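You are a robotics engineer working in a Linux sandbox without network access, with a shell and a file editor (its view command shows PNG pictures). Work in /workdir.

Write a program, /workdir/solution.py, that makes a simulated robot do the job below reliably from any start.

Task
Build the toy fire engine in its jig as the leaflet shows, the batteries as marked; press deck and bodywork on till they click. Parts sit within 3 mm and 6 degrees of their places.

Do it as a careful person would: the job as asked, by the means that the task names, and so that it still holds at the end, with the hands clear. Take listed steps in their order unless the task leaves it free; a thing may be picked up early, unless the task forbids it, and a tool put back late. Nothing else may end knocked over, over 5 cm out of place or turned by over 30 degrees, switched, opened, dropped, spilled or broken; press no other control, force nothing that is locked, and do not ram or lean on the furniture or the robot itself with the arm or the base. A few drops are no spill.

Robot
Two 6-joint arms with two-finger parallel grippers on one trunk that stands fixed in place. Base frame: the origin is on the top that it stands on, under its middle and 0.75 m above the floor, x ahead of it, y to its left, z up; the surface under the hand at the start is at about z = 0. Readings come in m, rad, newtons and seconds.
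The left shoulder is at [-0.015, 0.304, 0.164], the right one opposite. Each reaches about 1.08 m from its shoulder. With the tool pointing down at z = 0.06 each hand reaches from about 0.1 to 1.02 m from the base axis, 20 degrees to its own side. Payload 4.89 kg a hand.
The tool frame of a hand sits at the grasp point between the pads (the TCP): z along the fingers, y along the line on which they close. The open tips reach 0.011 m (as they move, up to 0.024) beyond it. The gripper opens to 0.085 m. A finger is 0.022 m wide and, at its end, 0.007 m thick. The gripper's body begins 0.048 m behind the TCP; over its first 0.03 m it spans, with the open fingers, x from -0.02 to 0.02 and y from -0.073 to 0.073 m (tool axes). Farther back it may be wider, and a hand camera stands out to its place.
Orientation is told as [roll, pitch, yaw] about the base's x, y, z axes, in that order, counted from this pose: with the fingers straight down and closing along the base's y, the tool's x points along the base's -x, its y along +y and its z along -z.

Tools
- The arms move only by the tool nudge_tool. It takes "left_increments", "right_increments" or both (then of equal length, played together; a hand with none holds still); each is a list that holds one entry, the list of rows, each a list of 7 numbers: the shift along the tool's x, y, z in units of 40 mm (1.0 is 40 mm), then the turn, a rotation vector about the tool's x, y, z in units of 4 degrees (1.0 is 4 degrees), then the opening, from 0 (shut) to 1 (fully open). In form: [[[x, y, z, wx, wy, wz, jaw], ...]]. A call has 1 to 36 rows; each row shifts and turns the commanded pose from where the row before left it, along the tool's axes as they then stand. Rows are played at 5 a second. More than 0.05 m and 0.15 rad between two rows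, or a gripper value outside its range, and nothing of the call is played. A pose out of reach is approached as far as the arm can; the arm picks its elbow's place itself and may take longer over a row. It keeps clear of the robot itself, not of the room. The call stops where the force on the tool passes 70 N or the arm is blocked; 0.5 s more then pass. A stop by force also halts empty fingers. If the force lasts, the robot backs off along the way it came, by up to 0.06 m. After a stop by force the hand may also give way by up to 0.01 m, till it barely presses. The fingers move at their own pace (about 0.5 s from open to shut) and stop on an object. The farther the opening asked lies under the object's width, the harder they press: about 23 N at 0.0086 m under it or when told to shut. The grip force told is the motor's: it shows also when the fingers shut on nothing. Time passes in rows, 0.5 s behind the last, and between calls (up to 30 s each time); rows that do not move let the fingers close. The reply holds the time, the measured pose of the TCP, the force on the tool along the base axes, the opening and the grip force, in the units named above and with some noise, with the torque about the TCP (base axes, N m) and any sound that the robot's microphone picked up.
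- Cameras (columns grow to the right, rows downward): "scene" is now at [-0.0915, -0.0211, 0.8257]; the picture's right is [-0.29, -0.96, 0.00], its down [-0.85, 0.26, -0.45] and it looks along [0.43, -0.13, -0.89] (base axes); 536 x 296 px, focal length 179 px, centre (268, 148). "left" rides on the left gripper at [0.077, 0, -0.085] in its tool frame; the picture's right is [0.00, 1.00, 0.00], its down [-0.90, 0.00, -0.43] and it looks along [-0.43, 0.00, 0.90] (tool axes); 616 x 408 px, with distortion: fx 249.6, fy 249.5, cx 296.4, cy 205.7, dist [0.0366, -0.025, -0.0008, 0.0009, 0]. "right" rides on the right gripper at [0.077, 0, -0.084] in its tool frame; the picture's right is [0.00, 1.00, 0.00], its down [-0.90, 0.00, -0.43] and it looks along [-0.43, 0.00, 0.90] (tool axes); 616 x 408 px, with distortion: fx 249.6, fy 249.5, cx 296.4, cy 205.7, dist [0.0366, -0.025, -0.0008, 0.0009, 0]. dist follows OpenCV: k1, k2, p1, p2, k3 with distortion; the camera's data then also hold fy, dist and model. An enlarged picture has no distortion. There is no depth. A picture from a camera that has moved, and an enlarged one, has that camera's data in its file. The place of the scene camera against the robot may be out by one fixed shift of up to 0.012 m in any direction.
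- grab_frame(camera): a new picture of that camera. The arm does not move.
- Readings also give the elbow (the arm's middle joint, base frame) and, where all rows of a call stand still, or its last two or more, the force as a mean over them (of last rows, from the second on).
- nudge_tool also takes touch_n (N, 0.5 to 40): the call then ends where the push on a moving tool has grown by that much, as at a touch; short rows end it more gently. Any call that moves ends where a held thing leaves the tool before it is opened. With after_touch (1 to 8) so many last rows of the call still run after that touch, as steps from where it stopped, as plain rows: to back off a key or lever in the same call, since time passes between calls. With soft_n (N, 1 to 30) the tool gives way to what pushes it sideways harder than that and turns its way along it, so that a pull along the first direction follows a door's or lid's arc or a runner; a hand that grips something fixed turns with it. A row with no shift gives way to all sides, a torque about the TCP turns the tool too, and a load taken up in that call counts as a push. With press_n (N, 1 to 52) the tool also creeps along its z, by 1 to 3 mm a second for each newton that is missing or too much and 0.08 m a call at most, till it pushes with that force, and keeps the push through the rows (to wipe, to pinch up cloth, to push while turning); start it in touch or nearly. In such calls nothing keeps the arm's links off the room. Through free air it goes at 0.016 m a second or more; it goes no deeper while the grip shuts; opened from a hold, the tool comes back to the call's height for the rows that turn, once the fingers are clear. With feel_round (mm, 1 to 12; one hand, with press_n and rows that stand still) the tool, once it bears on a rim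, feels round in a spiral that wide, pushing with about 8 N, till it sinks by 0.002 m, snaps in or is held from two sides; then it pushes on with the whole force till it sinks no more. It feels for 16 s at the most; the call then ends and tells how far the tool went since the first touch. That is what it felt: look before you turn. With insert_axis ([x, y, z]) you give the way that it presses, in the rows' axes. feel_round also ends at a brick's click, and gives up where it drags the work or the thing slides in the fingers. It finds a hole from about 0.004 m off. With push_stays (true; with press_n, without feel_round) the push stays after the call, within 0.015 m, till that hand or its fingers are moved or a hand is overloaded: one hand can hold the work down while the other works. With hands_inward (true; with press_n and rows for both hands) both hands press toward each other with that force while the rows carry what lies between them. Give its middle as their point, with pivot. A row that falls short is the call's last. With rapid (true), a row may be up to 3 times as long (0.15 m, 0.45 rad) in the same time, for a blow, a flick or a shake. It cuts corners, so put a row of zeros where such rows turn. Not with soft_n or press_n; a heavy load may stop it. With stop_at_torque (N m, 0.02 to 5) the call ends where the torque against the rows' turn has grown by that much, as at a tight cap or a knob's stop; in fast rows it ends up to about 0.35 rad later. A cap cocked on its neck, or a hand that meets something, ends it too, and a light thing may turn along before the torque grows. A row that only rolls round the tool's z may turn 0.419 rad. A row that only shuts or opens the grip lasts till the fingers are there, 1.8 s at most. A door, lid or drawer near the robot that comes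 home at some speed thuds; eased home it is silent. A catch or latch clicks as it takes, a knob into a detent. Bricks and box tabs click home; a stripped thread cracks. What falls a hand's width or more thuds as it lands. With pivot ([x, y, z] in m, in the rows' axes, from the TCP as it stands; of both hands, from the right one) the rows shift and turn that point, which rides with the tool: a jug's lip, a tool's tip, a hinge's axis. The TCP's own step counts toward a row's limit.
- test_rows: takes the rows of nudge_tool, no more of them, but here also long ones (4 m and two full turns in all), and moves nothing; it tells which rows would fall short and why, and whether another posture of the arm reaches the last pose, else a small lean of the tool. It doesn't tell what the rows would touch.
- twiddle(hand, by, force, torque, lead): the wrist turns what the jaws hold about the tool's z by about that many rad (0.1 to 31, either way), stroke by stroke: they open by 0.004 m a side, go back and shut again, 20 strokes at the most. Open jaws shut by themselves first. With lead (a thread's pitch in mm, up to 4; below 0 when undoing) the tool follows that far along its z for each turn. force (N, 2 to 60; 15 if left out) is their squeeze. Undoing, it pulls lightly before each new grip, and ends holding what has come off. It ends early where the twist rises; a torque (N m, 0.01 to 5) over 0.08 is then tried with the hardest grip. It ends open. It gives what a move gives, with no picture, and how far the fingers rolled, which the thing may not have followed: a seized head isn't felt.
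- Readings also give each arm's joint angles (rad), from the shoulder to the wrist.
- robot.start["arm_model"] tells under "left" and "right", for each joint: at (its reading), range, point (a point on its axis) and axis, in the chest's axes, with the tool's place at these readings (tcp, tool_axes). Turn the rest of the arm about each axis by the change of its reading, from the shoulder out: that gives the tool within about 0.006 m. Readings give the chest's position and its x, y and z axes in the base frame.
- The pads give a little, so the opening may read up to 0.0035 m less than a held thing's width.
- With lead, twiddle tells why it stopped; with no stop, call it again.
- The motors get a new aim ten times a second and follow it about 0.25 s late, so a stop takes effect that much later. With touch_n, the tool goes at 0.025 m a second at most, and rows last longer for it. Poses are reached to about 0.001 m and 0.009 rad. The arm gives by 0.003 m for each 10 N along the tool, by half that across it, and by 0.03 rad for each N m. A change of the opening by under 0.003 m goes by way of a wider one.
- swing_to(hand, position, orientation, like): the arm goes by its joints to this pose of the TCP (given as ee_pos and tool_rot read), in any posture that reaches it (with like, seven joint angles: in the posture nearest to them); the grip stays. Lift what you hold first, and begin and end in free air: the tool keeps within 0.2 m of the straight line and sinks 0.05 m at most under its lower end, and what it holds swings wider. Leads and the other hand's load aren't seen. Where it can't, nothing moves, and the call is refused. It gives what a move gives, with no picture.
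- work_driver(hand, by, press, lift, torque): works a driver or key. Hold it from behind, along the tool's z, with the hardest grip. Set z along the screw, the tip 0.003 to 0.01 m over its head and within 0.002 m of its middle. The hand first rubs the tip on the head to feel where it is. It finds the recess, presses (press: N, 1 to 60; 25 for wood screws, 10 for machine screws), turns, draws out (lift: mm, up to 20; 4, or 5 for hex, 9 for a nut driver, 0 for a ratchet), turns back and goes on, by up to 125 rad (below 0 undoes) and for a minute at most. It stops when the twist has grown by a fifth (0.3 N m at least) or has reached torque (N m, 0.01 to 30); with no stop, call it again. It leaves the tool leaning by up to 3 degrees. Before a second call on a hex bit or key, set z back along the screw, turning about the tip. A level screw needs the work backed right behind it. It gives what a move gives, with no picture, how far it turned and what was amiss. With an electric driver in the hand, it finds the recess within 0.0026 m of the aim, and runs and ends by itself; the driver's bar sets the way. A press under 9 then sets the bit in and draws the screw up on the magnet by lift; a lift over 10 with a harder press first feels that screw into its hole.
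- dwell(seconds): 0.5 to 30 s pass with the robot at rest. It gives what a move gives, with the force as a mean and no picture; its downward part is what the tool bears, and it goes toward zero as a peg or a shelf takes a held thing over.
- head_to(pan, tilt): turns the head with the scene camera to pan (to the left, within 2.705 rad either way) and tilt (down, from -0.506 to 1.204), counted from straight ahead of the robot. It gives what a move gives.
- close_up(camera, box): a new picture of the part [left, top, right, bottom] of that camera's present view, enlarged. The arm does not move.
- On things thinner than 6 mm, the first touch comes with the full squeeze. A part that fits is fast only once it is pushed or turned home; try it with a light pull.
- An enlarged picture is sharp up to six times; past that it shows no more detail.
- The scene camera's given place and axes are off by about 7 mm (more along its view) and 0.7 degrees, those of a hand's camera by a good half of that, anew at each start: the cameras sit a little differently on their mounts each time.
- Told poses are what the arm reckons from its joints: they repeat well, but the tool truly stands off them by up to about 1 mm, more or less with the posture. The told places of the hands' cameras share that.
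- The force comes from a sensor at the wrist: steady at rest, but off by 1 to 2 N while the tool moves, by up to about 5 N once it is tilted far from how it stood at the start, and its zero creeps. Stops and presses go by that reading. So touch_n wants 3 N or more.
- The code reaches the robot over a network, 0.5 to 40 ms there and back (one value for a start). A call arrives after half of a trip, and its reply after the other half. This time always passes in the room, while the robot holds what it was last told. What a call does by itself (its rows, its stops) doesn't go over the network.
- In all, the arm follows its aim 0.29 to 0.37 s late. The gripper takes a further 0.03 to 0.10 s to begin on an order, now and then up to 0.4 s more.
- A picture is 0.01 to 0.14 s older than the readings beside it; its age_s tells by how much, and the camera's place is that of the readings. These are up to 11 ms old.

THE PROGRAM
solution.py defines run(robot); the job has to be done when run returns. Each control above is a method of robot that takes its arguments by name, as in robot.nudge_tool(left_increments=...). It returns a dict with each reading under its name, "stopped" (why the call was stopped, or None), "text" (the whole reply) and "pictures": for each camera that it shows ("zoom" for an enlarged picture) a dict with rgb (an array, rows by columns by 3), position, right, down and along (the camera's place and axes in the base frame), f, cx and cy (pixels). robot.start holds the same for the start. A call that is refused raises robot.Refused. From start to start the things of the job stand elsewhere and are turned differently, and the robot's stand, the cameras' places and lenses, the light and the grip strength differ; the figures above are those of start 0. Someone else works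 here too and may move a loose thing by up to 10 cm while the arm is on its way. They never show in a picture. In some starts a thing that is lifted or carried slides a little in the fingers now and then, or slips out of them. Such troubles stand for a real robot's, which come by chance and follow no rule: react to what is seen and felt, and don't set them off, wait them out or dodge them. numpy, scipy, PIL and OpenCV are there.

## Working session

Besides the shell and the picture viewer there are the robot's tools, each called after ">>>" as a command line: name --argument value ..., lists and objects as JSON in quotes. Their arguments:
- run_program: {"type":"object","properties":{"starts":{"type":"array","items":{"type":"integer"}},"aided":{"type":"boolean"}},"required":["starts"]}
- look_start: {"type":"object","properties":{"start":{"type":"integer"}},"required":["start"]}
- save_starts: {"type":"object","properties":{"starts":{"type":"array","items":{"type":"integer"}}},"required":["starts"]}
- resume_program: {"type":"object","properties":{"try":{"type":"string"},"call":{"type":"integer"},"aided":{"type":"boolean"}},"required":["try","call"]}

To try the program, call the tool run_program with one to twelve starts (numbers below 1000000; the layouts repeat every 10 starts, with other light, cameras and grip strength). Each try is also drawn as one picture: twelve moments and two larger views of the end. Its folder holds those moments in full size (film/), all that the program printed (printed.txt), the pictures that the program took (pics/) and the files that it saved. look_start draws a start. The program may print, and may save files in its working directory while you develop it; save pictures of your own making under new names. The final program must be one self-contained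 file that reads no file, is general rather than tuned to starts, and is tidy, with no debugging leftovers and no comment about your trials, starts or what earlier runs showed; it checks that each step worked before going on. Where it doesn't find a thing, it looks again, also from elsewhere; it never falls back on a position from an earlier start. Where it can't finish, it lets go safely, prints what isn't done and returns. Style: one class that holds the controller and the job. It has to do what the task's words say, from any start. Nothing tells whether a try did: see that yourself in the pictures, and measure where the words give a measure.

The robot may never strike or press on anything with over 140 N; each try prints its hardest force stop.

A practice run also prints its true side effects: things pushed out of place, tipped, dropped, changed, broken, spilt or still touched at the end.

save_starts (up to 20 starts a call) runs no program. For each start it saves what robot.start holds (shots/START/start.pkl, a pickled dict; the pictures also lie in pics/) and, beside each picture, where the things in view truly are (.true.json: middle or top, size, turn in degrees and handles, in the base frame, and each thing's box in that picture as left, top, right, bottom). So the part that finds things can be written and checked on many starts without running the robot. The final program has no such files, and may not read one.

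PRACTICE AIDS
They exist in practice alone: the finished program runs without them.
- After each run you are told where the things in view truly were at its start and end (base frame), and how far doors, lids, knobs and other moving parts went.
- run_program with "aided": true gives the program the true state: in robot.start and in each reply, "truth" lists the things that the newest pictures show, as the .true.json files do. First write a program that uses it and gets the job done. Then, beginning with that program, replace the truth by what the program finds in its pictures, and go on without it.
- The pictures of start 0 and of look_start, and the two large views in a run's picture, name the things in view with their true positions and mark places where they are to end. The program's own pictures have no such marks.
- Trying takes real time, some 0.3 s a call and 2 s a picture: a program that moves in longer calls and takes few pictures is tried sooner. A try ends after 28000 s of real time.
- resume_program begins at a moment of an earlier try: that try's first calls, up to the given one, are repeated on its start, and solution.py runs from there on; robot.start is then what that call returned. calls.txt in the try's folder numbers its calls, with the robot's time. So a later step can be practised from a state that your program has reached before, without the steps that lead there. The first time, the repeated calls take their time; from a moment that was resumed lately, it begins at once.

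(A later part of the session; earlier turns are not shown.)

```bash
cd /workdir; wc -l src/*.py; cat src/b_parts.py
```

```text
   154 src/a_geom.py
   144 src/b_parts.py
   192 src/c_vision.py
   287 src/d_find.py
   344 src/e_arm.py
   462 src/f_job.py
   346 src/g_do.py
  1929 total


# ---------------------------------------------------------------- the kit (mm; x is the front, z = 0 the underside)

MAT, CREAM, STEEL, WHITE = (105, 150, 122), (240, 232, 175), (150, 150, 150), (222, 222, 216)
GREY, DARK, CLOTH, BLACK, HOSE = (150, 152, 158), (85, 83, 84), (60, 56, 56), (38, 38, 38), (190, 185, 165)
GLOSS = (38, 38, 39)    # a black that turns white where it mirrors a lamp
RED, ORANGE, YELLOW, GREEN, BLUE = (195, 38, 38), (225, 115, 45), (230, 195, 45), (28, 125, 82), (35, 70, 200)

AXLES_X, BAY_X, BAY_Y, MARK_X, FLOOR = (-114, -42, 100), -77.5, 14, 15, 4


def chassis_solids():
    solids = [block(-123, 130, -25.1, 25.1, 0, FLOOR), block(-130, -123, -6, 25.1, 0, FLOOR),
              block(-130, -123, -25.1, -18, 0, FLOOR), peg(-122, 14, FLOOR, 29.7, 3), peg(119, 0, FLOOR, 29.7, 3),
              block(-31.7, -28.7, -10, 10, FLOOR, 10, (.3, 1, .3, .3), 1.5),
              block(86.7, 89.7, -10, 10, FLOOR, 10, (1, .3, .3, .3), 1.5)]
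    one_side = [block(-130, 130, 25.1, 28, 0, 8.8),
                *[block(x0, x1, y, y + 3, FLOOR, 10, (.3, .3, 1, .3), 1.5)
                  for x0, x1, y in ((-28, -5, 13.7), (32, 48, 13.7), (53, 86, 10.7))],
                block(BAY_X - 25, BAY_X + 25, BAY_Y + 7.6, BAY_Y + 10.5, FLOOR, 8.8, (.3, .3, 1, .3), 1.5),
                block(BAY_X - 25, BAY_X + 25, BAY_Y - 10.6, BAY_Y - 7.7, FLOOR, 8.8, (.3, .3, .3, 1), 1.5),
                block(BAY_X + 25.7, BAY_X + 28.7, BAY_Y - 8, BAY_Y + 8, FLOOR, 15.9, (1, .3, .3, .3), 1.5),
                block(BAY_X - 28.7, BAY_X - 25.7, BAY_Y - 8, BAY_Y + 8, FLOOR, 15.9, (.3, 1, .3, .3), 1.5)]
    for x in AXLES_X:
        one_side += [block(x - 7, x + 7, 19, 24.4, FLOOR, 10.4),
                     block(x - 7, x - 2.3, 19, 24.4, FLOOR, 21.2, (.5, 2.2, 1.3, 1.3), 2.2),
                     block(x + 2.3, x + 7, 19, 24.4, FLOOR, 21.2, (2.2, .5, 1.3, 1.3), 2.2)]
    return solids + [half for solid in one_side for half in mirrored(solid, y=True)]


def spot(x, y, z, radius):
    """The mouth of a hole in a level face."""
    return lathe(x, y, [(radius, z), (radius, z + .1)])


SHAPES = dict(
    jig=shape(
        (CREAM, [block(-158, 158, -52, 52, 0, 7.3), block(-130.7, 130.7, -24.2, 24.2, 7, 22, 1),
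                 block(-130.7, -123.7, -17.2, -6.9, 21, 29, (0, 1.5, 1.5, 1.5), 3),
                 *mirrored(block(130.9, 139, -20, 20, 7, 29, (3, 1, 1.5, 1.5), 3), x=True),
                 *mirrored(block(-18, -6, 28.7, 36.8, 7, 29.3, (1.5, 1.5, 3, 0), 3), y=True),
                 *mirrored(block(62, 74, 28.7, 36.8, 7, 29.3, (1.5, 1.5, 3, 0), 3), y=True)]),
        (STEEL, mirrored(lathe(148.3, 41, [(5.7, 7), (5.7, 8.5)]), True, True))),
    chassis=shape(
        (DARK, chassis_solids()),
        (WHITE, [bar for x in (BAY_X - MARK_X, BAY_X + MARK_X)
                 for bar in mirrored(block(x - 4.7, x + 4.7, BAY_Y - 1.1, BAY_Y + 1.1, FLOOR, FLOOR + .1), y=True)])),
    axle=shape(
        (BLACK, mirrored(lathe(0, 21.7, [(19.7, 29), (21.7, 31), (21.7, 41), (19.7, 43)], 'y', 32), y=True)),
        (WHITE, [lathe(0, 21.7, [(5.6, -10.2), (5.6, 10.2)], 'y')]),
        (STEEL, [lathe(0, 21.7, [(1.5, -29), (1.5, 29)], 'y', 18),
                 *mirrored(lathe(0, 21.7, [(13.4, 43), (13.4, 43.3)], 'y'), y=True)])),
    battery=shape(
        (GREEN, [lathe(0, 7, [(7, -24.7), (7, 9.9)], 'x')]),
        (WHITE, [lathe(0, 7, [(7, 9.9), (7, 23.7)], 'x')]),
        (STEEL, [lathe(0, 7, [(5.6, -24.9), (5.6, -24.7)], 'x'), lathe(0, 7, [(2.7, 23.7), (2.7, 25)], 'x')])),
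    gearbox=shape((GLOSS, [block(-57, 21, -12.8, 12.8, 0, 21.4, 1), block(21, 57, -9.8, 9.8, 0, 21.4, 1)])),
    deck=shape(
        (GREY, [block(-130, 130, -28, 28, 0, 21), block(71.6, 127.2, -25.1, 25.1, 21, 27.3, 1.5),
                peg(-52, 0, 21, 28.5, 3), peg(48.4, 0, 21, 28.5, 3),
                *mirrored(peg(-110.5, 14.5, 21, 35, 2.5), y=True), *mirrored(peg(88.8, 11, 27.3, 32.7, 2.5), y=True)]),
        (WHITE, [block(130, 136, -28, 28, 2, 12, 1)]),
        (BLACK, [spot(-122, 14, 21, 3.2)])),
    reel=shape(
        (ORANGE, [lathe(0, 0, [(13, 0), (13, 2)], sides=32), lathe(0, 0, [(13, 17.6), (13, 19.6)], sides=32)]),
        (HOSE, [lathe(0, 0, [(12.3, 2), (12.3, 17.6)], sides=32)]),
        (BLACK, [spot(0, 0, 19.6, 3.2), spot(0, 0, -.1, 3.2)])),
    seat=shape((CLOTH, [rounded(-11, 11, -20, 20, 0, 9.4, 1), rounded(-11, 11, -20, 20, 9.4, 15, 2),
                        rounded(-11, -4, -20, 20, 13, 33, 2)])),
    tank=shape(
        (RED, [block(-71, 71, -28, 28, 0, 44, 1), peg(-59, 0, 44, 51, 2.5), peg(-41, 0, 44, 51, 2.5)]),
        (WHITE, [block(54, 60, -13, 13, 44, 58)])),
    cab=shape((RED, [block(-31, 31, -28, 28, 0, 52, 1.5), *mirrored(peg(13, 13, 52, 58.5, 2.5), y=True)])),
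    turntable=shape((YELLOW, [lathe(0, 0, [(19, 0), (19, 13), (18, 14)], sides=32), peg(-6, 0, 14, 20.8, 2.75),
                              peg(9, 0, 14, 20.8, 2.75), rounded(-18, -14.5, -9, 9, 12, 24.2, 1)]),
                    (BLACK, mirrored(spot(9, 0, -.1, 3), x=True))),
    lightbar=shape(
        (BLUE, [rounded(-7, 7, -22, 22, 0, 8.2, 1), rounded(-7, 7, -22, 22, 8.2, 15, 2.5)]),
        (WHITE, [block(-7.2, 7.2, -4, 4, 8.2, 15.3)])),
    ladder=shape(
        (WHITE, [block(-82, -51, -13, 13, 0, 12), *mirrored(block(-51, 82, 9.9, 13, 0, 12), y=True),
                 *[block(x - 1.5, x + 1.5, -9.9, 9.9, 0, 3.5) for x in range(-40, 78, 13)]]),
        (DARK, [spot(-74, 0, 12, 3), spot(-59, 0, 12, 3)])))


# ---------------------------------------------------------------- the leaflet

def step(name, on, x, y, z, entry, click=False):
    """A part's place on the one that carries it; entry is how far above that place it first meets a guide."""
    return Record(name=name, kind=name.split()[-1], on=on, seat=flat(x * MM, y * MM, z * MM), entry=entry * MM,
                  click=click)


STEPS = [step('chassis', 'jig', 0, 0, 22, 7.3),
         *[step(name + ' axle', 'chassis', x, 0, -9.8, 10.8) for name, x in zip(('rear', 'middle', 'front'), AXLES_X)],
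         step('left battery', 'chassis', BAY_X, BAY_Y, FLOOR, 11.9),
         step('right battery', 'chassis', BAY_X, -BAY_Y, FLOOR, 11.9),
         step('gearbox', 'chassis', 29, 0, FLOOR, 6),
         step('deck', 'chassis', 0, 0, 9, 21, click=True),
         step('left reel', 'deck', -110.5, 14.5, 21, 14), step('right reel', 'deck', -110.5, -14.5, 21, 14),
         step('seat', 'deck', 88.8, 0, 27.3, 5.4),
         step('tank', 'deck', -7, 0, 21, 7.5, click=True), step('cab', 'deck', 99, 0, 21, 39.3, click=True),
         step('turntable', 'tank', -50, 0, 44, 7, click=True), step('lightbar', 'cab', 13, 0, 52, 6.5, click=True),
         step('ladder', 'turntable', 68, 0, 14, 7, click=True)]

# Where each kind of part is pressed, to click it home or to feel how it sits, and the opening that takes the
# fingers past what it carries (mm).
TOPS = dict(chassis=[(-12, 0, FLOOR, 0), (68, 0, FLOOR, 0)], axle=[(0, 36, 43.4, 0), (0, -36, 43.4, 0)],
            battery=[(-10, 0, 14, 0), (10, 0, 14, 0)], gearbox=[(-40, 0, 21.4, 0), (40, 0, 21.4, 0)],
            deck=[(0, 0, 21, 0), (143, 0, 12, 0)], reel=[(0, 0, 19.6, 0)], seat=[(-7.5, 0, 33, 0)],
            tank=[(0, 0, 44, 30)], cab=[(-10, 0, 52, 30)], turntable=[(1, 0, 14, 30)], lightbar=[(0, 0, 15.3, 0)],
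            ladder=[(-66, 0, 12, 0)])

# (turn that leaves a part as it is, cost of gripping it so)
ALIKE = dict(
    axle=[(flat(yaw=flip) @ flat(z=.0217) @ pose(turn=(0, spin, 0)) @ flat(z=-.0217), 6 * spin ** 2 + abs(spin))
          for flip in (0, PI) for spin in np.radians([0, 15, -15, 30, -30])],
    reel=[(flat(yaw=k * PI / 6), 0) for k in range(12)], lightbar=[(flat(), 0), (flat(yaw=PI), 0)])

# The ways up in which a part may come to lie: upright, on its back, on its sides and on its ends.
WAYS_UP = [pose(turn=PI / 2 * np.array(quarters))
           for quarters in ((0, 0, 0), (2, 0, 0), (1, 0, 0), (-1, 0, 0), (0, 1, 0), (0, -1, 0))]


def tidied(kind, place):
    """The pose with a rolling part's top turned up, and with a part that lies flat on the mat set exactly so."""
    body = SHAPES[kind]
    middle = pose(middle_of(body, flat()))
    if kind in ('axle', 'battery'):
        axis = np.eye(3)[int(kind == 'axle')]
        up = place[2, :3]
        place = place @ middle @ pose(turn=axis * np.arctan2(np.cross((0, 0, 1), up) @ axis, up[2])) @ inv(middle)
    if kind == 'reel' and place[2, 2] < 0:
        place = place @ middle @ WAYS_UP[1] @ inv(middle)
    up = max(WAYS_UP, key=lambda way: way[2, :3] @ place[2, :3])[2, :3]
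    level = place @ middle @ pose(turn=np.cross(up, place[2, :3])) @ inv(middle)
    level = shifted(level, (0, 0, -moved(level, body.corners)[:, 2].min()))
    return level if misplaced(body, place, level) < 2.5 * MM else place


def misplaced(body, a, b):
    """How far the corners of a thing at one pose lie from those at another, at the most."""
    return norm(moved(a, body.corners) - moved(b, body.corners), axis=1).max()
```

```bash
cd /workdir; cat src/g_do.py
```

```text
    # ------------------------------------------------------------ handling

    def look_at(self, hand, part):
        """Measures a loose part and its near neighbours closely; tells whether it is where it was thought to be."""
        view = self.close_up(hand, moved(part.pose, SHAPES[part.kind].corners))
        place, quality = recognise(view, part.kind, part.pose, self.things(part), all_ways=not part.sure)
        if quality < .3:
            return False
        part.pose, part.sure = place, True
        for near in self.loose:
            if near is not part and share_in_sight(view, SHAPES[near.kind], near.pose) > .6:
                place, quality = recognise(view, near.kind, near.pose, self.things(near), 4 * MM, False)
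                near.pose = place if quality > .45 else near.pose
        return True

    def holds(self, plan):
        return abs(self.width(plan.hand) - plan.width) < 4.5 and self.now[plan.hand + '_grasp_force'] > 5

    def let_go(self, plan, height):
        self.set_jaw(plan.hand, plan.width + RELEASE)
        self.move(plan.hand, backed(self.aim[plan.hand], height), still=1)

    def grasp(self, plan):
        """Comes down on the part from above it and shuts the fingers; tells whether they hold it."""
        hand, take = plan.hand, take_of(plan)
        top = moved(plan.part.pose, SHAPES[plan.part.kind].corners)[:, 2].max()
        tips = moved(take, gripper(round(plan.opening)).corners)[:, 2].min()
        near = backed(take, plan.rise - .01)
        above = line(self.aim[hand], near) + line(near, backed(take, top + .01 - tips))
        if not self.reaches(hand, above + [take]):
            return False
        if self.play(hand, above) or self.move(hand, take, touch_n=4, still=1):
            self.bumps.append((under_tips(plan.opening), self.tool(hand)))
        else:
            self.set_jaw(hand, plan.width + 3)
            self.set_jaw(hand, plan.width - 10)
            if self.holds(plan):
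                off, stays_turned = inv(take) @ self.tool(hand), plan.part.kind == 'turntable'
                plan.hold = plan.hold @ pose(off[:3, 3] * (1, 0, 1), turn_of(off) * (0, 1, stays_turned))
                self.bumps = []
                return True
            self.set_jaw(hand, plan.opening)
        self.move(hand, near)
        return False

    def pick(self, plan):
        """Takes hold of the plan's part; False where that failed or has to be planned anew."""
        hand, part, expected = plan.hand, plan.part, take_of(plan)
        if not (self.calibrate(hand) and self.travel(hand, backed(expected, plan.rise), plan.opening)):
            part.barred.append((hand, expected))
            return False
        seen = self.look_at(hand, part)
        as_planned = seen and norm(turn_of(inv(expected) @ take_of(plan))) < .3 and self.pick_room(plan)
        if as_planned and self.grasp(plan):
            return True
        part.barred.append((hand, take_of(plan) if as_planned else expected))
        if not seen or len(part.barred) % 3 == 0:
            self.find_again(part)
        return False

    def lost(self, plan):
        """Tells whether the part has left the fingers, and then finds it again."""
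        if self.holds(plan):
            return False
        plan.part.pose = self.tool(plan.hand) @ inv(plan.hold)
        self.move(plan.hand, raised(self.aim[plan.hand], .04))
        self.find_again(plan.part)
        return True

    def carry(self, plan):
        """Takes the held part to above its goal; tells whether it is still in the hand there."""
        path = self.carry_path(plan, self.aim[plan.hand])
        if not (path and self.reaches(plan.hand, path + [plan.goal @ plan.hold])):
            plan.part.barred.append((plan.hand, take_of(plan)))
            self.let_go(plan, plan.rise)
            return False
        stopped = self.play(plan.hand, path, still=2)
        if self.lost(plan):
            return False
        if stopped:
            self.put_back(plan)
        return not stopped

    def set_down(self, plan, place):
        """Lowers the held part, which is above this pose, till it stands, and lets it go; False if it fell first."""
        self.move(plan.hand, raised(place @ plan.hold, -6 * MM), touch_n=4, step=.002)
        if self.lost(plan):
            return False
        self.let_go(plan, plan.rise)
        plan.part.pose = place
        return True

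    def put_back(self, plan):
        """Returns the held part to where it was taken, to be gripped otherwise."""
        hand, place = plan.hand, plan.part.pose @ plan.alike
        place = shifted(place, off_feet(moved(place, SHAPES[plan.part.kind].outline)))
        plan.part.barred.append((hand, take_of(plan)))
        start, goal = self.aim[hand], raised(place @ plan.hold, sags_of(plan.part.kind)[0])
        a, b = raised(start, .04), raised(goal, .1)
        self.play(hand, self.carry_path(Record(**dict(vars(plan), goal=place, entry=0)), start)
                  or line(start, a) + swing(hand, a, b, .3) + line(b, goal))
        if not self.lost(plan):
            self.set_down(plan, place)

    def engine_in(self, view, others):
        """The jig's pose as this view shows it, and in what it leaves open as the hand's last views did."""
        lately = self.jig_for.get(view.hand, self.jig)
        jig, quality = fit([view], joined(self.assembly(flat())), lately, (1.5 * MM, 1.5 * MM, .3 * MM, 0, 0, .005),
                           others)
        if quality < .25:
            return lately
        self.jig_for[view.hand] = flat(*(lately + .35 * (jig - lately))[:2, 3], 0, yaw_of(self.jig))
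        return jig

    def line_up(self, plan):
        """Measures the held part and the engine in one picture, and allows for it where the part has shifted or
        slid in the fingers; gives the tool's pose at which the part sits, or None where the picture is unclear."""
        body, tool, others = SHAPES[plan.part.kind], self.tool(plan.hand), self.assembly()
        disc = plan.part.kind == 'turntable'       # it may creep round and upward between the pads
        held, sway, roll = tool @ inv(plan.hold), sway_of(plan.part.kind), .35 * disc
        pads = inv(held) @ flat(*moved(tool, (0, 0, (fingertip(plan.width) - PAD) * MM)), yaw_of(tool))
        view = self.close_up(plan.hand, np.concatenate([moved(place, body.corners) for place in (held, plan.goal)]))
        level, quality = fit([view], body, held, (1.5 * MM, .3 * MM, 0, 0, .01, 0), others, pads)
        starts = [search(view, body, held @ pads @ pose(turn=(0, pitch, 0)) @ inv(pads),
                         (0, 0, 12 * MM, 0, sway / 3, roll), others, pads) for pitch in {-.7 * sway, 0, .7 * sway}]
        spread = (.3 * MM, .3 * MM, 4 * MM, .005, sway / 8, .005 + roll / 8)
        slid, better = ranked([fit([view], body, start, spread, others, pads) for start in starts], [view], body,
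                              others)[0]
        sunk = (middle_of(body, held) - middle_of(body, slid))[2]
        if better > max(quality + .03, .3) and misplaced(body, held, slid) > 2 * MM and (sunk > -MM or disc):
            held = raised(slid, min(sunk, 0))
        elif quality > .25:
            held = held if disc else between(held, level, np.clip(norm((level - held)[:3, 3]) / MM - .8, 0, 1))
        else:
            return None
        plan.hold = inv(held) @ tool
        return self.seat_of(self.step, self.engine_in(view, [(body, held)])) @ plan.hold

    def push(self, hand, step, aim):
        """Pushes the step's part down to this pose of the tool, harder each time, till it clicks or, where it has
        no catch, is there; gives how far above that pose the tool ends. A part with a catch is crept up on, and
        spared hard pushes once it has clicked, since those undo the joint beneath it."""
        before = self.snaps
        self.move(hand, raised(aim, 6 * MM), touch_n=5, step=.002)
        for force in (3, 5, 7, 11, 17, 26) if step.click else (5, 10):
            self.move(hand, raised(aim, -(2 + force / 2) * MM), touch_n=force, step=.0005 if step.click else .002)
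            proud = self.tool(hand)[2, 3] - aim[2, 3]
            if self.snaps > before:
                self.clicked.add(step.name)
                break
            if (force >= 7 and (step.name in self.clicked or abs(proud) > 3 * MM)) if step.click else proud < 2 * MM:
                break
        return proud

    def ease_on(self, hand, step, aim):
        """Like push, but ends short of the click: clicking in the grip, the ladder would tug the turntable off."""
        for force in (3, 6):
            self.move(hand, raised(aim, 2 * MM), touch_n=force, step=.001, still=1)
        return self.tool(hand)[2, 3] - aim[2, 3] - MM

    def set_in(self, plan):
        """Lowers the held part into its place, lined up anew for each attempt; tells whether it went all the way."""
        hand, step, before, above = plan.hand, self.step, self.snaps, self.aim[plan.hand]
        lower = self.ease_on if step.kind == 'ladder' else self.push
        for shift in ((0, 0), (0, 0), (1.3, 0), (-1.3, 0), (0, 1.3), (0, -1.3)):
            put = self.line_up(plan)
            if put is None or not self.holds(plan):
                break
            aim = shifted(put, self.jig[:3, :2] @ shift * MM)
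            self.move(hand, raised(aim, step.entry + 3 * MM), still=1, touch_n=6)
            if lower(hand, step, aim) < 2.5 * MM or self.snaps > before or not self.holds(plan):
                return True
            self.move(hand, raised(aim, step.entry + 5 * MM), touch_n=12)
            self.move(hand, above, still=2)
        return False

    def not_fast(self):
        """How many of the joints that should have clicked by now have not, or have come apart again."""
        return sum(step.click for step in STEPS[:STEPS.index(self.step) + 1]) - self.snaps + self.pops

    def press(self, step, seat, top):
        """Presses with the fingertips on one top of a part; tells whether that is down at its full depth."""
        x, y, z, opening = top
        spots = [(grip.cost + .3 * norm(seat @ grip.hold - self.aim[hand]) + 2 * (hand != self.active), hand,
                  seat @ grip.hold) for grip in grips(opening, z, (x,), (y,), (0, 90), 30) for hand in SIDE]
        for _, hand, spot in sorted(spots, key=lambda entry: entry[0]):
            if (arm_allows(hand, [spot], opening) and limbs_clear(hand, [spot], self.room(hand))
                    and shaft_gap(raised(spot, 3 * MM), opening, .04, self.room(hand)) > MM
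                    and self.travel(hand, backed(spot, .05), opening)):
                self.move(hand, backed(spot, 15 * MM), touch_n=5)
                proud = self.push(hand, step, spot)
                self.move(hand, backed(spot, .05), still=1)
                return -3 * MM < proud < 1.5 * MM
        return False

    def check(self, part):
        """Measures from two sides how the step's part sits; gives its pose in the jig, or None where it seems amiss."""
        body, seat = SHAPES[part.kind], part.pose
        views = self.look_round(moved(seat, body.corners), 2)
        for view in views:
            view.camera = self.jig @ inv(self.engine_in(view, [(body, seat)])) @ view.camera
        spin = 0 if part.kind == 'axle' else .05
        found = [fit(views, body, start, (3 * MM, 3 * MM, 3 * MM, .05, spin, .05), self.assembly(),
                     pose(middle_of(body, flat()))) for start in (seat, *rungs_off(part.kind, seat))]
        place, quality = ranked(found, views, body, self.assembly())[0]
        if quality < .27 or misplaced(body, seat, place) > 3.5 * MM:
            return None
        error = inv(seat) @ place
        return inv(self.jig) @ seat @ flat(*.7 * error[:2, 3], 0, .7 * yaw_of(error))

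    def read_marks(self):
        """Reads which end of each battery bay bears the plus; tells whether that was clear."""
        chassis = self.jig @ self.built['chassis'].pose
        bays = moved(chassis, block(BAY_X - 28, BAY_X + 28, -26, 26, 0, 16) * MM)
        for hand, slant, turn in itertools.product(self.hands_for(bays[0]), (0, .25, -.25, .5), (0, 1.5, -1.5)):
            toward = np.arctan2(*(bays.mean(0) - base_of(hand))[1::-1])
            if not self.take_stand(hand, viewpoint(bays.mean(0), .2, yaw_of(self.aim[hand]) + turn, slant, toward)):
                continue
            view = self.close_up(hand, bays, 15 * MM)
            place, _ = fit([view], SHAPES['chassis'], chassis, (2 * MM, 2 * MM, MM, 0, 0, .01), self.assembly()[:1])

            def upright_bar(x, y):
                """How bright it is where a plus has its second bar."""
                pixels = project(view, moved(place, np.array([[(x, y - 3, FLOOR), (x, y + 3, FLOOR)]]) * MM))
                return sampled(view.tone, pixels)[..., 0].mean()

            lead = {name: upright_bar(BAY_X + MARK_X, y) - upright_bar(BAY_X - MARK_X, y)
                    for name, y in (('left battery', BAY_Y), ('right battery', -BAY_Y))}
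            if min(map(abs, lead.values())) > .2:
                self.plus_forward = {name: value > 0 for name, value in lead.items()}
                return True
        return False

    # ------------------------------------------------------------ the job

    def relay(self, part):
        """Moves a part to a spot from which it can be put on; tells whether there was a way to try."""
        step = next(step for step in STEPS if step.kind == part.kind and step.name not in self.built)
        plan = self.relay_plan(part, step)
        if plan and self.pick(plan) and self.carry(plan):
            part.barred = []
            if self.set_down(plan, plan.goal) and plan.lie[2, 2] < .999:
                self.find_again(part)
        return plan is not None

    def make_room(self, part):
        """Moves well away a loose part that hems this one in; tells whether there was one to try."""
        outline = moved(part.pose, SHAPES[part.kind].outline)
        near = [(gap(outline, [(SHAPES[rest.kind], rest.pose)], .05), rest) for rest in self.loose if rest is not part]
        taken = footprint([(SHAPES[part.kind], part.pose)])
        self.vacant = self.vacant & (cv2.distanceTransform(np.uint8(~taken), cv2.DIST_L2, 3) * CELL > .07)
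        return any(self.relay(rest) for apart, rest in sorted(near, key=lambda entry: entry[0]) if apart < .05)

    def prepare(self):
        """Lays out anew, while the jig is empty, the parts that could not go straight to their places."""
        for step in {step.kind: step for step in STEPS[::-1]}.values():
            for _ in range(4):
                later = self.at_turn(step)
                if not any(self.relay(part) for part in self.lying(step.kind) if not later.direct_plan(part)):
                    break

    def fit_in(self, plan):
        """Takes a part to its place and leaves it there; tells whether it got so far."""
        if not (self.pick(plan) and self.carry(plan)):
            return False
        done = self.set_in(plan)
        if done:
            self.let_go(plan, plan.entry + .035)
        elif not self.lost(plan):
            self.put_back(plan)
        return done

    def finish(self, part):
        """Makes sure that a part left at its place sits there and, where it should, has clicked home."""
        step = self.step
        part.pose = self.seat_of(step)
        place = self.check(part)
        seen = place is not None and (step.name in self.clicked or not step.click)
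        heard = step.click and self.not_fast() <= 0
        if not (seen or heard or all(self.press(step, part.pose, top) for top in TOPS[step.kind])):
            self.find_again(part)
            return False
        self.forget(part)
        self.built[step.name] = Record(kind=step.kind, pose=self.seat_of(step, flat()) if place is None else place)
        self.secure()
        return True

    def put_on(self, step):
        """Does one step of the leaflet; tells whether it worked."""
        self.step, surveys = step, 0
        if step.kind == 'battery' and not self.plus_forward and not self.read_marks():
            return False
        for _ in range(14):
            fallen_in = [part for part in self.lying(step.kind) for alike, _ in ALIKE.get(step.kind, [(flat(), 0)])
                         if misplaced(SHAPES[step.kind], part.pose @ alike, self.seat_of(step)) < 4 * MM]
            if fallen_in and self.finish(fallen_in[0]):
                return True
            parts = self.lying(step.kind)
            plan = min(filter(None, map(self.direct_plan, parts)), key=lambda plan: plan.cost, default=None)
            if plan:
                if self.fit_in(plan) and self.finish(plan.part):
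                    return True
            elif not (any(map(self.relay, parts)) or any(map(self.make_room, parts))):
                surveys += 1
                if surveys > 2:
                    break
                self.survey()
        return False

    def secure(self):
        """While a joint is not fast, presses on each part with a catch in turn: only a push on the part itself
        clicks it home."""
        for step in [step for step in STEPS[::-1] if step.click and step.name in self.built] * 2:
            for top in TOPS[step.kind]:
                if self.not_fast() > 0:
                    self.press(step, self.jig @ self.built[step.name].pose, top)

    def withdraw(self):
        """Sets down what the hand at work may still hold, and takes it up and away from the engine."""
        hand = self.active
        if hand and self.width(hand) > 3 and self.now[hand + '_grasp_force'] > 5:
            self.move(hand, raised(self.aim[hand], -self.aim[hand][2, 3]), step=.005, touch_n=4)
            self.set_jaw(hand, self.width(hand) + RELEASE)
            self.move(hand, backed(self.aim[hand], .08))
        if hand and not self.travel(hand, aside(hand, .35)):
            self.move(hand, raised(self.aim[hand], .1), touch_n=10)

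    def build(self):
        try:
            if self.find_jig():
                self.survey()
                self.prepare()
                all(map(self.put_on, STEPS))
        except self.robot.Refused as refusal:
            print('The robot refused:', refusal)
        self.withdraw()
        left = [step.name for step in STEPS if step.name not in self.built]
        if left:
            print('Not put on:', ', '.join(left))
        else:
            print('Not all parts have clicked home.' if self.not_fast() > 0 else 'The fire engine is built.')


def run(robot):
    FireEngineBuilder(robot).build()
```

```bash
cd /workdir; cat src/e_arm.py
```

```text
# ---------------------------------------------------------------- the robot's build

SIDE = dict(left=1, right=-1)
DOWN = pose(turn=(0, PI, 0))
CAMERA = pose((.0767, 0, -.085), (0, -.445, 0)) @ flat(yaw=PI / 2)
JAW, RELEASE = 85, 5     # the full opening, and by how much more than its width a part is let go (mm)
PAD = 4                  # how far behind the fingertips a part is held (mm)
SHORT = 1.2 * MM         # how far above its place a part may be let go
LIMB, STOUT = .062, .085  # the room that the arm's links, and the upper arm, need round their middle lines
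WELL_CLEAR = .015        # the room that the hand likes to have on its way
STROKE = shape((BLACK, [block(-11, 11, -50, 50, 0, 25)]))       # what the fingertips pass through as they move


def other(hand):
    return 'left' if hand == 'right' else 'right'


def base_of(hand):
    return np.array([.06, .42 * SIDE[hand], 0])


def fingertip(width):
    """How far (mm) the tips reach beyond the TCP at this opening (mm)."""
    return np.sqrt(57 ** 2 - (width / 2 - 5.5) ** 2) - 32.6


@lru_cache(None)
def gripper(width):
    """The hand in its tool frame, at an opening in whole mm."""
    tip, half = fingertip(width), width / 2

    def slab(x, *outline):
        return np.array([(s * x, y, z) for s in (1, -1) for y, z in outline], float)

    finger = [block(-11, 11, half, half + 7.5, tip - 37.5, tip),
              slab(8, (half + 7, tip - 5), (half + 14.5, tip - 11), (half + 14.5, tip - 45), (half + 7, tip - 45)),
              slab(14, (half + 4, tip - 40), (half + 16, tip - 38), (half + 32, tip - 52), (half + 31, tip - 64),
                   (73, -80), (66, -95), (30, -85)),
              slab(20, (half + 1, tip - 47), (half + 8, tip - 41), (half + 14, tip - 48), (19, -84), (6, -80))]
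    body = [block(-20, 20, -22, 22, -78, -52), lathe(0, 0, [(38, -145), (38, -90), (30, -62)], sides=12),
            lathe(0, 0, [(45, -300), (45, -145)], sides=12)]
    return shape((BLACK, [half for solid in finger for half in mirrored(solid, y=True)] + body),
                 (DARK, [block(38, 100, -25, 25, -125, -95)]))


def under_tips(width):
    """What the fingertips have come down on, in the tool frame, at this opening (mm)."""
    tip = fingertip(width)
    return shape((GREY, mirrored(block(-11, 11, width / 2, width / 2 + 7.5, tip, tip + 9), y=True)))


def grips(width, tips, xs=(0,), ys=(0,), yaws=(0,), lean=50, cost=0.):
    """Ways to hold a part, the best first, as the tool's pose in its frame. The fingertips come down to the
    height tips (mm), and the hand may lean (degrees)."""
    def hold(x, y, yaw, tilt):
        pads = flat(x * MM, y * MM, (tips + PAD * np.cos(tilt) + 11 * abs(np.sin(tilt))) * MM, yaw)
        return pads @ pose(turn=(0, tilt, 0)) @ DOWN @ flat(z=(PAD - fingertip(width)) * MM)

    return [Record(width=width, lean=abs(tilt), hold=hold(x, y, *np.radians([yaw + flip, tilt])),
                   cost=cost + .4 * rank + (tilt / 10) ** 2 * .35 + .4 * bool(tilt))
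            for rank, x in enumerate(xs) for y in ys for yaw in yaws for flip in (0, 180)
            for tilt in range(-lean, lean + 1, 10)]


# The grips that leave the fingers room where the part is put on.
GRIPS = dict(
    chassis=grips(56, 1.5, xs=(8, 28, -32, 46, -55)), axle=grips(14, 32.5, ys=(36, -36), lean=0),
    battery=grips(14, 4.3, xs=(0, 3, -3), lean=30), gearbox=grips(25.6, 8, xs=(-5, -25, 8)),
    deck=grips(56, 3, xs=(5, 28, 50)),
    reel=grips(26, 1.5, yaws=(90,)), seat=grips(40, 1.5) + grips(22, 1.5, yaws=(90,), cost=1),
    tank=grips(56, 20, xs=(0, 25, -20)), cab=grips(56, 26),
    turntable=grips(38, 1.5) + grips(38, 1.5, yaws=(45, 90, 135), cost=.4),
    lightbar=grips(14, 1.5, yaws=(90,)) + grips(44, 1.5, cost=.3), ladder=grips(26, 1.5, xs=(-40, -64, -15, 10)))

# Further ones, to fetch a part out of a tight spot.
SPARE_GRIPS = dict(
    chassis=grips(56, 1.5, xs=(75, -80, 115, -115), cost=3),
    axle=grips(43.4, 15, ys=(36, -36), yaws=(90,), lean=0, cost=1) + grips(11.2, 17, yaws=(90,), lean=0, cost=2),
    battery=grips(14, 5.3, xs=(16, -16), lean=30, cost=1) + grips(50, 3, yaws=(90,), lean=30, cost=2),
    gearbox=grips(25.6, 13, xs=(-5, -45), cost=1) + grips(19.6, 10, xs=(45,), cost=2),
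    deck=grips(56, 11, xs=(5, -35, 50, -75, 85, -115, 115), cost=2), reel=grips(26, 10, cost=1),
    seat=grips(40, 7, cost=1) + grips(7, 20, xs=(-7.5,), yaws=(90,), cost=2),
    tank=grips(56, 34, xs=(0, 30, -30, 58, -58), cost=1), cab=grips(62, 30, yaws=(90,), cost=1) + grips(56, 42, cost=1),
    turntable=grips(38, 7, yaws=(0, 45, 90, 135), cost=1), lightbar=grips(14, 7, ys=(0, 14, -14), yaws=(90,), cost=1),
    ladder=grips(26, 5, xs=(-10, 30, -70, 70), cost=2))


def pinches(width, across, *centres, depths=(6, 1, -3), yaws=(0,)):
    """Ways to hold a part between two faces from any side: the pads close along that axis of it, and the tips
    reach so deep beyond one of these points (mm)."""
    axis = dict(x=flat(yaw=PI / 2), y=flat(), z=pose(turn=(PI / 2, 0, 0)))[across]
    return [Record(width=width, cost=4 + .7 * rank, hold=flat(*np.multiply(centre, MM), np.radians(yaw)) @ axis
                   @ pose(turn=(0, angle, 0)) @ flat(yaw=flip) @ flat(z=(depth - fingertip(width)) * MM))
            for centre in centres for yaw in yaws for angle in np.arange(36) * PI / 18 for flip in (0, PI)
            for rank, depth in enumerate(depths)]


# Those for a part that has fallen over, or that lies out of reach of the others.
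PINCHES = dict(
    chassis=pinches(56, 'y', (120, 0, 4), (-120, 0, 4)) + pinches(8.8, 'z', (10, 26, 4.4), (10, -26, 4.4), depths=(5,)),
    axle=(pinches(43.4, 'x', (0, 36, 21.7), (0, -36, 21.7), depths=(6,))
          + pinches(14, 'y', (0, 36, 21.7), (0, -36, 21.7), depths=(-11,))),
    battery=pinches(14, 'y', (0, 0, 7)),
    gearbox=(pinches(25.6, 'y', (-48, 0, 10)) + pinches(19.6, 'y', (48, 0, 10))
             + pinches(21.4, 'z', (0, 5, 10.7), (0, -5, 10.7), depths=(4, 0))),
    deck=pinches(56, 'y', (115, 0, 10), (-115, 0, 10)) + pinches(21, 'z', (0, 18, 10.5), (0, -18, 10.5), depths=(4,)),
    reel=pinches(26, 'y', (0, 0, 9.8)), seat=pinches(40, 'y', (-2, 0, 10)) + pinches(22, 'x', (0, 0, 9)),
    tank=pinches(56, 'y', (50, 0, 22), (-50, 0, 22)) + pinches(44, 'z', (0, 16, 22), (0, -16, 22), depths=(4,)),
    cab=pinches(56, 'y', (0, 0, 26), depths=(-6,)) + pinches(62, 'x', (0, 0, 22), depths=(-6,)),
    turntable=pinches(38, 'y', (0, 0, 7), yaws=range(0, 180, 20)),
    lightbar=pinches(44, 'y', (0, 0, 7), depths=(3, 0, -2)) + pinches(14, 'x', (0, 0, 7)),
    ladder=pinches(26, 'y', (-72, 0, 6), (72, 0, 6)) + pinches(12, 'z', (-45, 9, 6), (-45, -9, 6), depths=(4, 1)))


def above_mat(tool, *widths):
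    return all(moved(tool, gripper(round(width)).corners)[:, 2].min() > .7 * MM for width in widths)


def least_tilt(body, hold, width):
    """A part's pose on the mat, as nearly upright as the hand that holds it so can put it; None if it cannot."""
    axis, lean = np.cross(hold[:3, 2], (0, 0, -1)) + 1e-9, np.arccos(np.clip(-hold[2, 2], -1, 1))
    for steepest in np.radians([70, 60, 50, 40]):
        lie = pose(turn=axis / norm(axis) * max(lean - steepest, 0))
        corner = body.corners[np.argmin(moved(lie, body.corners)[:, 2])]
        lie = shifted(lie, corner * (1, 1, 0) - moved(lie, corner))
        if above_mat(lie @ hold, width, width + RELEASE):
            return lie
    return None


def column(radius, z0, z1, x=0, y=0):
    return lathe(x, y, [(radius, z0), (radius, z1)], sides=16)


MAST = shape((DARK, [column(54, 0, 100, -5), block(-70, 30, -40, 40, 100, 800)]))
WALL = shape((GREY, [block(730, 800, -1500, 1500, 0, 1500)]))      # the hands never work beyond the bench's back
MAST_AXIS = np.array([[(-.02, 0, 0)], [(-.02, 0, .8)]])
FOOT = shape((DARK, [column(76, 0, 25), column(63, 25, 230)]))
FOOT_ROOM = shape((DARK, [lathe(0, 0, [(78, 0), (104, 47), (108, 80), (108, 110), (63, 230)])]))   # to be kept free
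SHOULDER = shape((DARK, [column(62, 0, 210)]))
UPPER_ARM, FOREARM = (shape((GREY, [column(radius, -radius, length + radius)]))
                      for radius, length in ((62, 425), (50, 392)))
UPPER_ARM_ROOM = shape((GREY, [lathe(0, 0, [(33, -82), (80, -35), (87, 0), (87, 425), (60, 490)], sides=16)]))


def posture(hand, tools):
    """How the arm stands for each of these tool poses, with its elbow up."""
    top = base_of(hand) + (0, 0, .164)
    wrist = tools[:, :3, 3] - .242 * tools[:, :3, 2] - top
    radius = norm(wrist[:, :2], axis=1)
    heading = np.arctan2(wrist[:, 1], wrist[:, 0]) + SIDE[hand] * np.arcsin(np.minimum(.134 / radius, 1))
    ahead = np.column_stack([np.cos(heading), np.sin(heading), 0 * heading])
    across = np.cross((0, 0, 1), ahead)
    link = np.cross(tools[:, :3, 2], across)
    link /= norm(link, axis=1)[:, None]
    out, up = ((wrist - .1 * link) * ahead).sum(1), (wrist - .1 * link)[:, 2]
    span = np.hypot(out, up)
    lift = np.arctan2(up, out) + np.arccos(np.clip((.425 ** 2 - .392 ** 2 + span ** 2) / (.85 * span), -1, 1))
    elbow = top + .425 * (np.cos(lift)[:, None] * ahead + np.outer(np.sin(lift), (0, 0, 1)))
    inward = -.134 * SIDE[hand] * across
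    return Record(heading=heading, radius=radius, span=span, lift=lift, top=top, inward=inward, elbow=elbow,
                  wrist=top + out[:, None] * ahead + np.outer(up, (0, 0, 1)),
                  roll=np.arctan2(-(link * tools[:, :3, 1]).sum(1), -(link * tools[:, :3, 0]).sum(1)))


def to_segment(points, a, b):
    """Distances from the points (n x k x 3) to one segment for each n."""
    a, b = np.broadcast_arrays(a, b)
    way, points = (b - a)[:, None], points - a[:, None]
    along = np.clip((points * way).sum(-1) / (way * way).sum(-1), 0, 1)
    return norm(points - along[..., None] * way, axis=-1)


def arm_allows(hand, tools, width=None):
    """Whether the arm reaches all the poses and, with the hand so far open (mm), stays off the robot itself."""
    tools = np.array(tools)
    arm = posture(hand, tools)
    if not ((arm.radius > .16) & (arm.span > .155) & (arm.span < .8) & (arm.lift < 3.1)
            & (np.abs(arm.roll) < 2.98) & (np.abs(arm.heading) < 2.9)).all():
        return False
    if width is None:
        return True
    shoulder, points = arm.top + arm.inward, gripper(round(width)).outline[::7]
    own, mast = [(base_of(hand)[None], arm.top), (arm.top, shoulder), (shoulder, arm.elbow + arm.inward)], MAST_AXIS
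    tests = [(points, .09, own), (points, .091, [mast]), (CAMERA[None, :3, 3], .1, [(arm.elbow, arm.wrist)])]
    return all(to_segment(swept(tools, points).reshape(len(tools), -1, 3), *link).min() > room
               for points, room, links in tests for link in links)


def shoulder_gap(hand, tools, load):
    """The least room between the points of the hand's load (tool frame) and its own shoulder and upper arm."""
    arm, points = posture(hand, np.array(tools)), swept(tools, load[::2]).reshape(len(tools), -1, 3)
    return to_segment(points, arm.top + arm.inward, arm.elbow + arm.inward).min() - STOUT


def limbs_clear(hand, tools, scene):
    """Whether the arm's links stay off the bench and the scene at these tool poses."""
    tools = np.array(tools)
    arm = posture(hand, tools)
    chain = [arm.top + arm.inward, arm.elbow + arm.inward, arm.elbow, arm.wrist, arm.wrist + arm.inward,
             tools[:, :3, 3] - .242 * tools[:, :3, 2]]
    points = np.concatenate([np.linspace(a, b, 7)[1:].reshape(-1, 3) for a, b in zip(chain, chain[1:])])
    others, round_shoulder = [entry for entry in scene if entry[0] is not FOOT_ROOM], STOUT + 3 * MM
    return (points[:, 2].min() > LIMB and gap(points, scene, LIMB) >= LIMB
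            and gap(chain[0], others, round_shoulder) >= round_shoulder)


def laid_along(a, b):
    """A pose at a whose z axis points at b."""
    way = (b - a) / norm(b - a)
    axis = np.cross((0, 0, 1), way) + 1e-9
    return pose(a, axis / norm(axis) * np.arccos(way[2]))


def arm_scene(hand, tool, width, upper=UPPER_ARM):
    """The whole arm as a scene of (shape, pose)."""
    arm = posture(hand, tool[None])
    inward, elbow = arm.inward[0], arm.elbow[0]
    return [(FOOT, pose(base_of(hand))), (SHOULDER, laid_along(arm.top, arm.top + inward)),
            (upper, laid_along(arm.top + inward, elbow + inward)), (FOREARM, laid_along(elbow, arm.wrist[0])),
            (gripper(round(width)), tool)]


def aside(hand, bearing):
    """A pose for the idle hand, high up and so far round its base to the outer side."""
    return pose(base_of(hand)) @ flat(yaw=bearing * SIDE[hand]) @ flat(.42, 0, .36) @ DOWN


def viewpoint(target, distance, yaw, slant=0., toward=0.):
    """The tool's pose whose camera looks at the target, its sight slanted from the vertical to the heading toward."""
    tilt = pose(turn=(slant * np.sin(toward), -slant * np.cos(toward), 0))
    return pose(target) @ tilt @ flat(z=distance, yaw=yaw + PI / 2) @ pose(turn=(PI, 0, 0)) @ inv(CAMERA)


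# ---------------------------------------------------------------- paths (lists of tool poses, one for each row)

def line(a, b, step=.04, turn=.13):
    """The poses after a, up to b."""
    count = int(max(norm((b - a)[:3, 3]) / step, norm(turn_of(inv(a) @ b)) / turn)) + 1
    return [between(a, b, (k + 1) / count) for k in range(count)]


def leg(a, b):
    return line(a, b, .03) if norm(a - b) > 1e-4 else []


def raised(tool, height):
    return shifted(tool, (0, 0, height))


def backed(tool, height):
    """The tool drawn up by this height, in the plane of its pads."""
    way = (0, 0, 1) - tool[2, 1] * tool[:3, 1]
    return shifted(tool, way * height / max(way[2], .5))


def off_feet(points):
    """The level shift that takes these points out from under the room round the arms' feet."""
    away = np.concatenate([(points - base_of(hand)) * (1, 1, 0) for hand in SIDE])
    nearest = away[np.argmin(norm(away, axis=1))]
    return nearest * max((FOOT_ROOM.high[0] + 4 * MM) / norm(nearest) - 1, 0)


def swing(hand, a, b, radius):
    """From a to b, straight where that keeps the radius from the arm's base, and never rolling through its stop."""
    base, arm = base_of(hand), posture(hand, np.array([a, b]))
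    ends = np.array([a[:3, 3], b[:3, 3]]) - base
    bearing, far = np.arctan2(ends[:, 1], ends[:, 0]), norm(ends[:, :2], axis=1)
    yaw = arm.heading + arm.roll + wrap(np.array([yaw_of(a), yaw_of(b)]) - arm.heading - arm.roll)
    tilts = [flat(yaw=-turn) @ shifted(end, -end[:3, 3]) for turn, end in zip(yaw, (a, b))]
    u = np.linspace(0, 1, 400)
    arc = min(abs(bearing[1] - bearing[0]), 2.8) / PI
    chord = np.sinc(arc) / ((1 - u) * np.sinc((1 - u) * arc) / far[0] + u * np.sinc(u * arc) / far[1])
    angle = np.interp(u, (0, 1), bearing)
    xy = np.maximum(chord, radius)[:, None] * np.column_stack([np.cos(angle), np.sin(angle)])
    bend = turn_of(inv(tilts[0]) @ tilts[1])
    effort = np.maximum(np.hypot(norm(np.diff(xy, axis=0), axis=1), (ends[1, 2] - ends[0, 2]) / 399) / .044,
                        (abs(yaw[1] - yaw[0]) + norm(bend)) / 399 / .135)
    effort = np.concatenate([[0], np.cumsum(effort + 1e-9)])
    path = [flat(np.interp(v, u, xy[:, 0]) + base[0], np.interp(v, u, xy[:, 1]) + base[1],
                 np.interp(v, (0, 1), ends[:, 2]), np.interp(v, (0, 1), yaw)) @ tilts[0] @ pose(turn=bend * v)
            for v in np.interp(np.linspace(0, effort[-1], int(effort[-1]) + 2), effort, u)]
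    return leg(a, path[0]) + path[1:] + leg(path[-1], b)


def swept(tools, points):
    tools = np.array(tools)
    return (points @ tools[:, :3, :3].transpose(0, 2, 1) + tools[:, None, :3, 3]).reshape(-1, 3)


def shaft_gap(tool, width, height, scene):
    """The room round the hand as it comes down to this pose from that height above it."""
    points = gripper(round(width)).outline
    least = gap(moved(tool, points), scene, 6 * MM)
    return least and gap(swept([backed(tool, z) for z in np.arange(0, height, .008) + .008], points), scene, least)


def way_out(hand, start, scene, width, load):
    """The path, from the start on, that draws a load from under the arms' feet and then, at need and where there
    is room, low over the bench from under the shoulder."""
    shift = off_feet(moved(start, load))
    clear = raised(shifted(start, shift), .7 * norm(shift))
    points = np.concatenate([gripper(round(width)).outline, load])
    outward = np.arctan2(*(start[:3, 3] - base_of(hand))[1::-1])
    for far, lift, turn in [(0, 0, 0), *itertools.product((.03, .06, .09, .12), (.04, .02), (0, .6, -.6, 1.2, -1.2))]:
        low = raised(clear, lift)
        out = shifted(low, far * flat(yaw=outward + turn)[:3, 0])
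        up = leg(out, raised(out, .1))
        if not far and shoulder_gap(hand, up, load) > 6 * MM:
            break
        level = [low, *line(low, out, .008)]
        if (far and shoulder_gap(hand, level + up, load) > 6 * MM and arm_allows(hand, level + up, width)
                and gap(swept(level, points), scene, 3 * MM) >= 3 * MM):
            return [start, *leg(start, clear), *leg(clear, low), low, *leg(low, out), out]
    return [start, *leg(start, clear), *leg(start, clear)[-1:]]


def route(hand, start, goal, scene, width, load=STROKE.outline, sag=0.):
    """A path up, over and down that keeps the hand, so far open (mm), and the points of its load (tool frame),
    which may sag so far, well clear of the scene, or else as clear as can be; None if there is none."""
    points = np.concatenate([gripper(round(width)).outline, load, load - sag * goal[2, :3]])
    below = max(tool[2, 3] - moved(tool, points)[:, 2].min() for tool in (start, goal))
    path, widest = None, 3 * MM
    for height in (.07, .1, .135, .2):
        a, b = (raised(tool, max(height + below - tool[2, 3], 0)) for tool in (start, goal))
        up, down = leg(start, a), leg(b, goal)
        if not arm_allows(hand, [*up[1:], b, *down], width) or shoulder_gap(hand, [*up[1:], b, *down], load) < widest:
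            continue
        for radius, front in ((0, 0), (.27, 0), (.33, 0), (0, .23), (.39, 0), (.33, .23)):
            c, d = (shifted(tool, (max(front - tool[0, 3], 0) * (front and abs(tool[1, 3]) < .3), 0, 0))
                    for tool in (a, b))
            over = leg(a, c) + swing(hand, c, d, radius) + leg(d, b)
            checked = up[1:] + over + down
            if not (arm_allows(hand, checked, width) and limbs_clear(hand, checked, scene)):
                continue
            tools = [between(q, p, third / 3) for p, q in zip([a, *over], over) for third in range(3)]
            room = min(gap(swept(tools, points), scene, WELL_CLEAR), shoulder_gap(hand, checked, load))
            if room > widest:
                path, widest = up + up[-1:] + over + (over[-1:] + down if down else []), room + MM
            if widest >= WELL_CLEAR:
                return path
    return path
```

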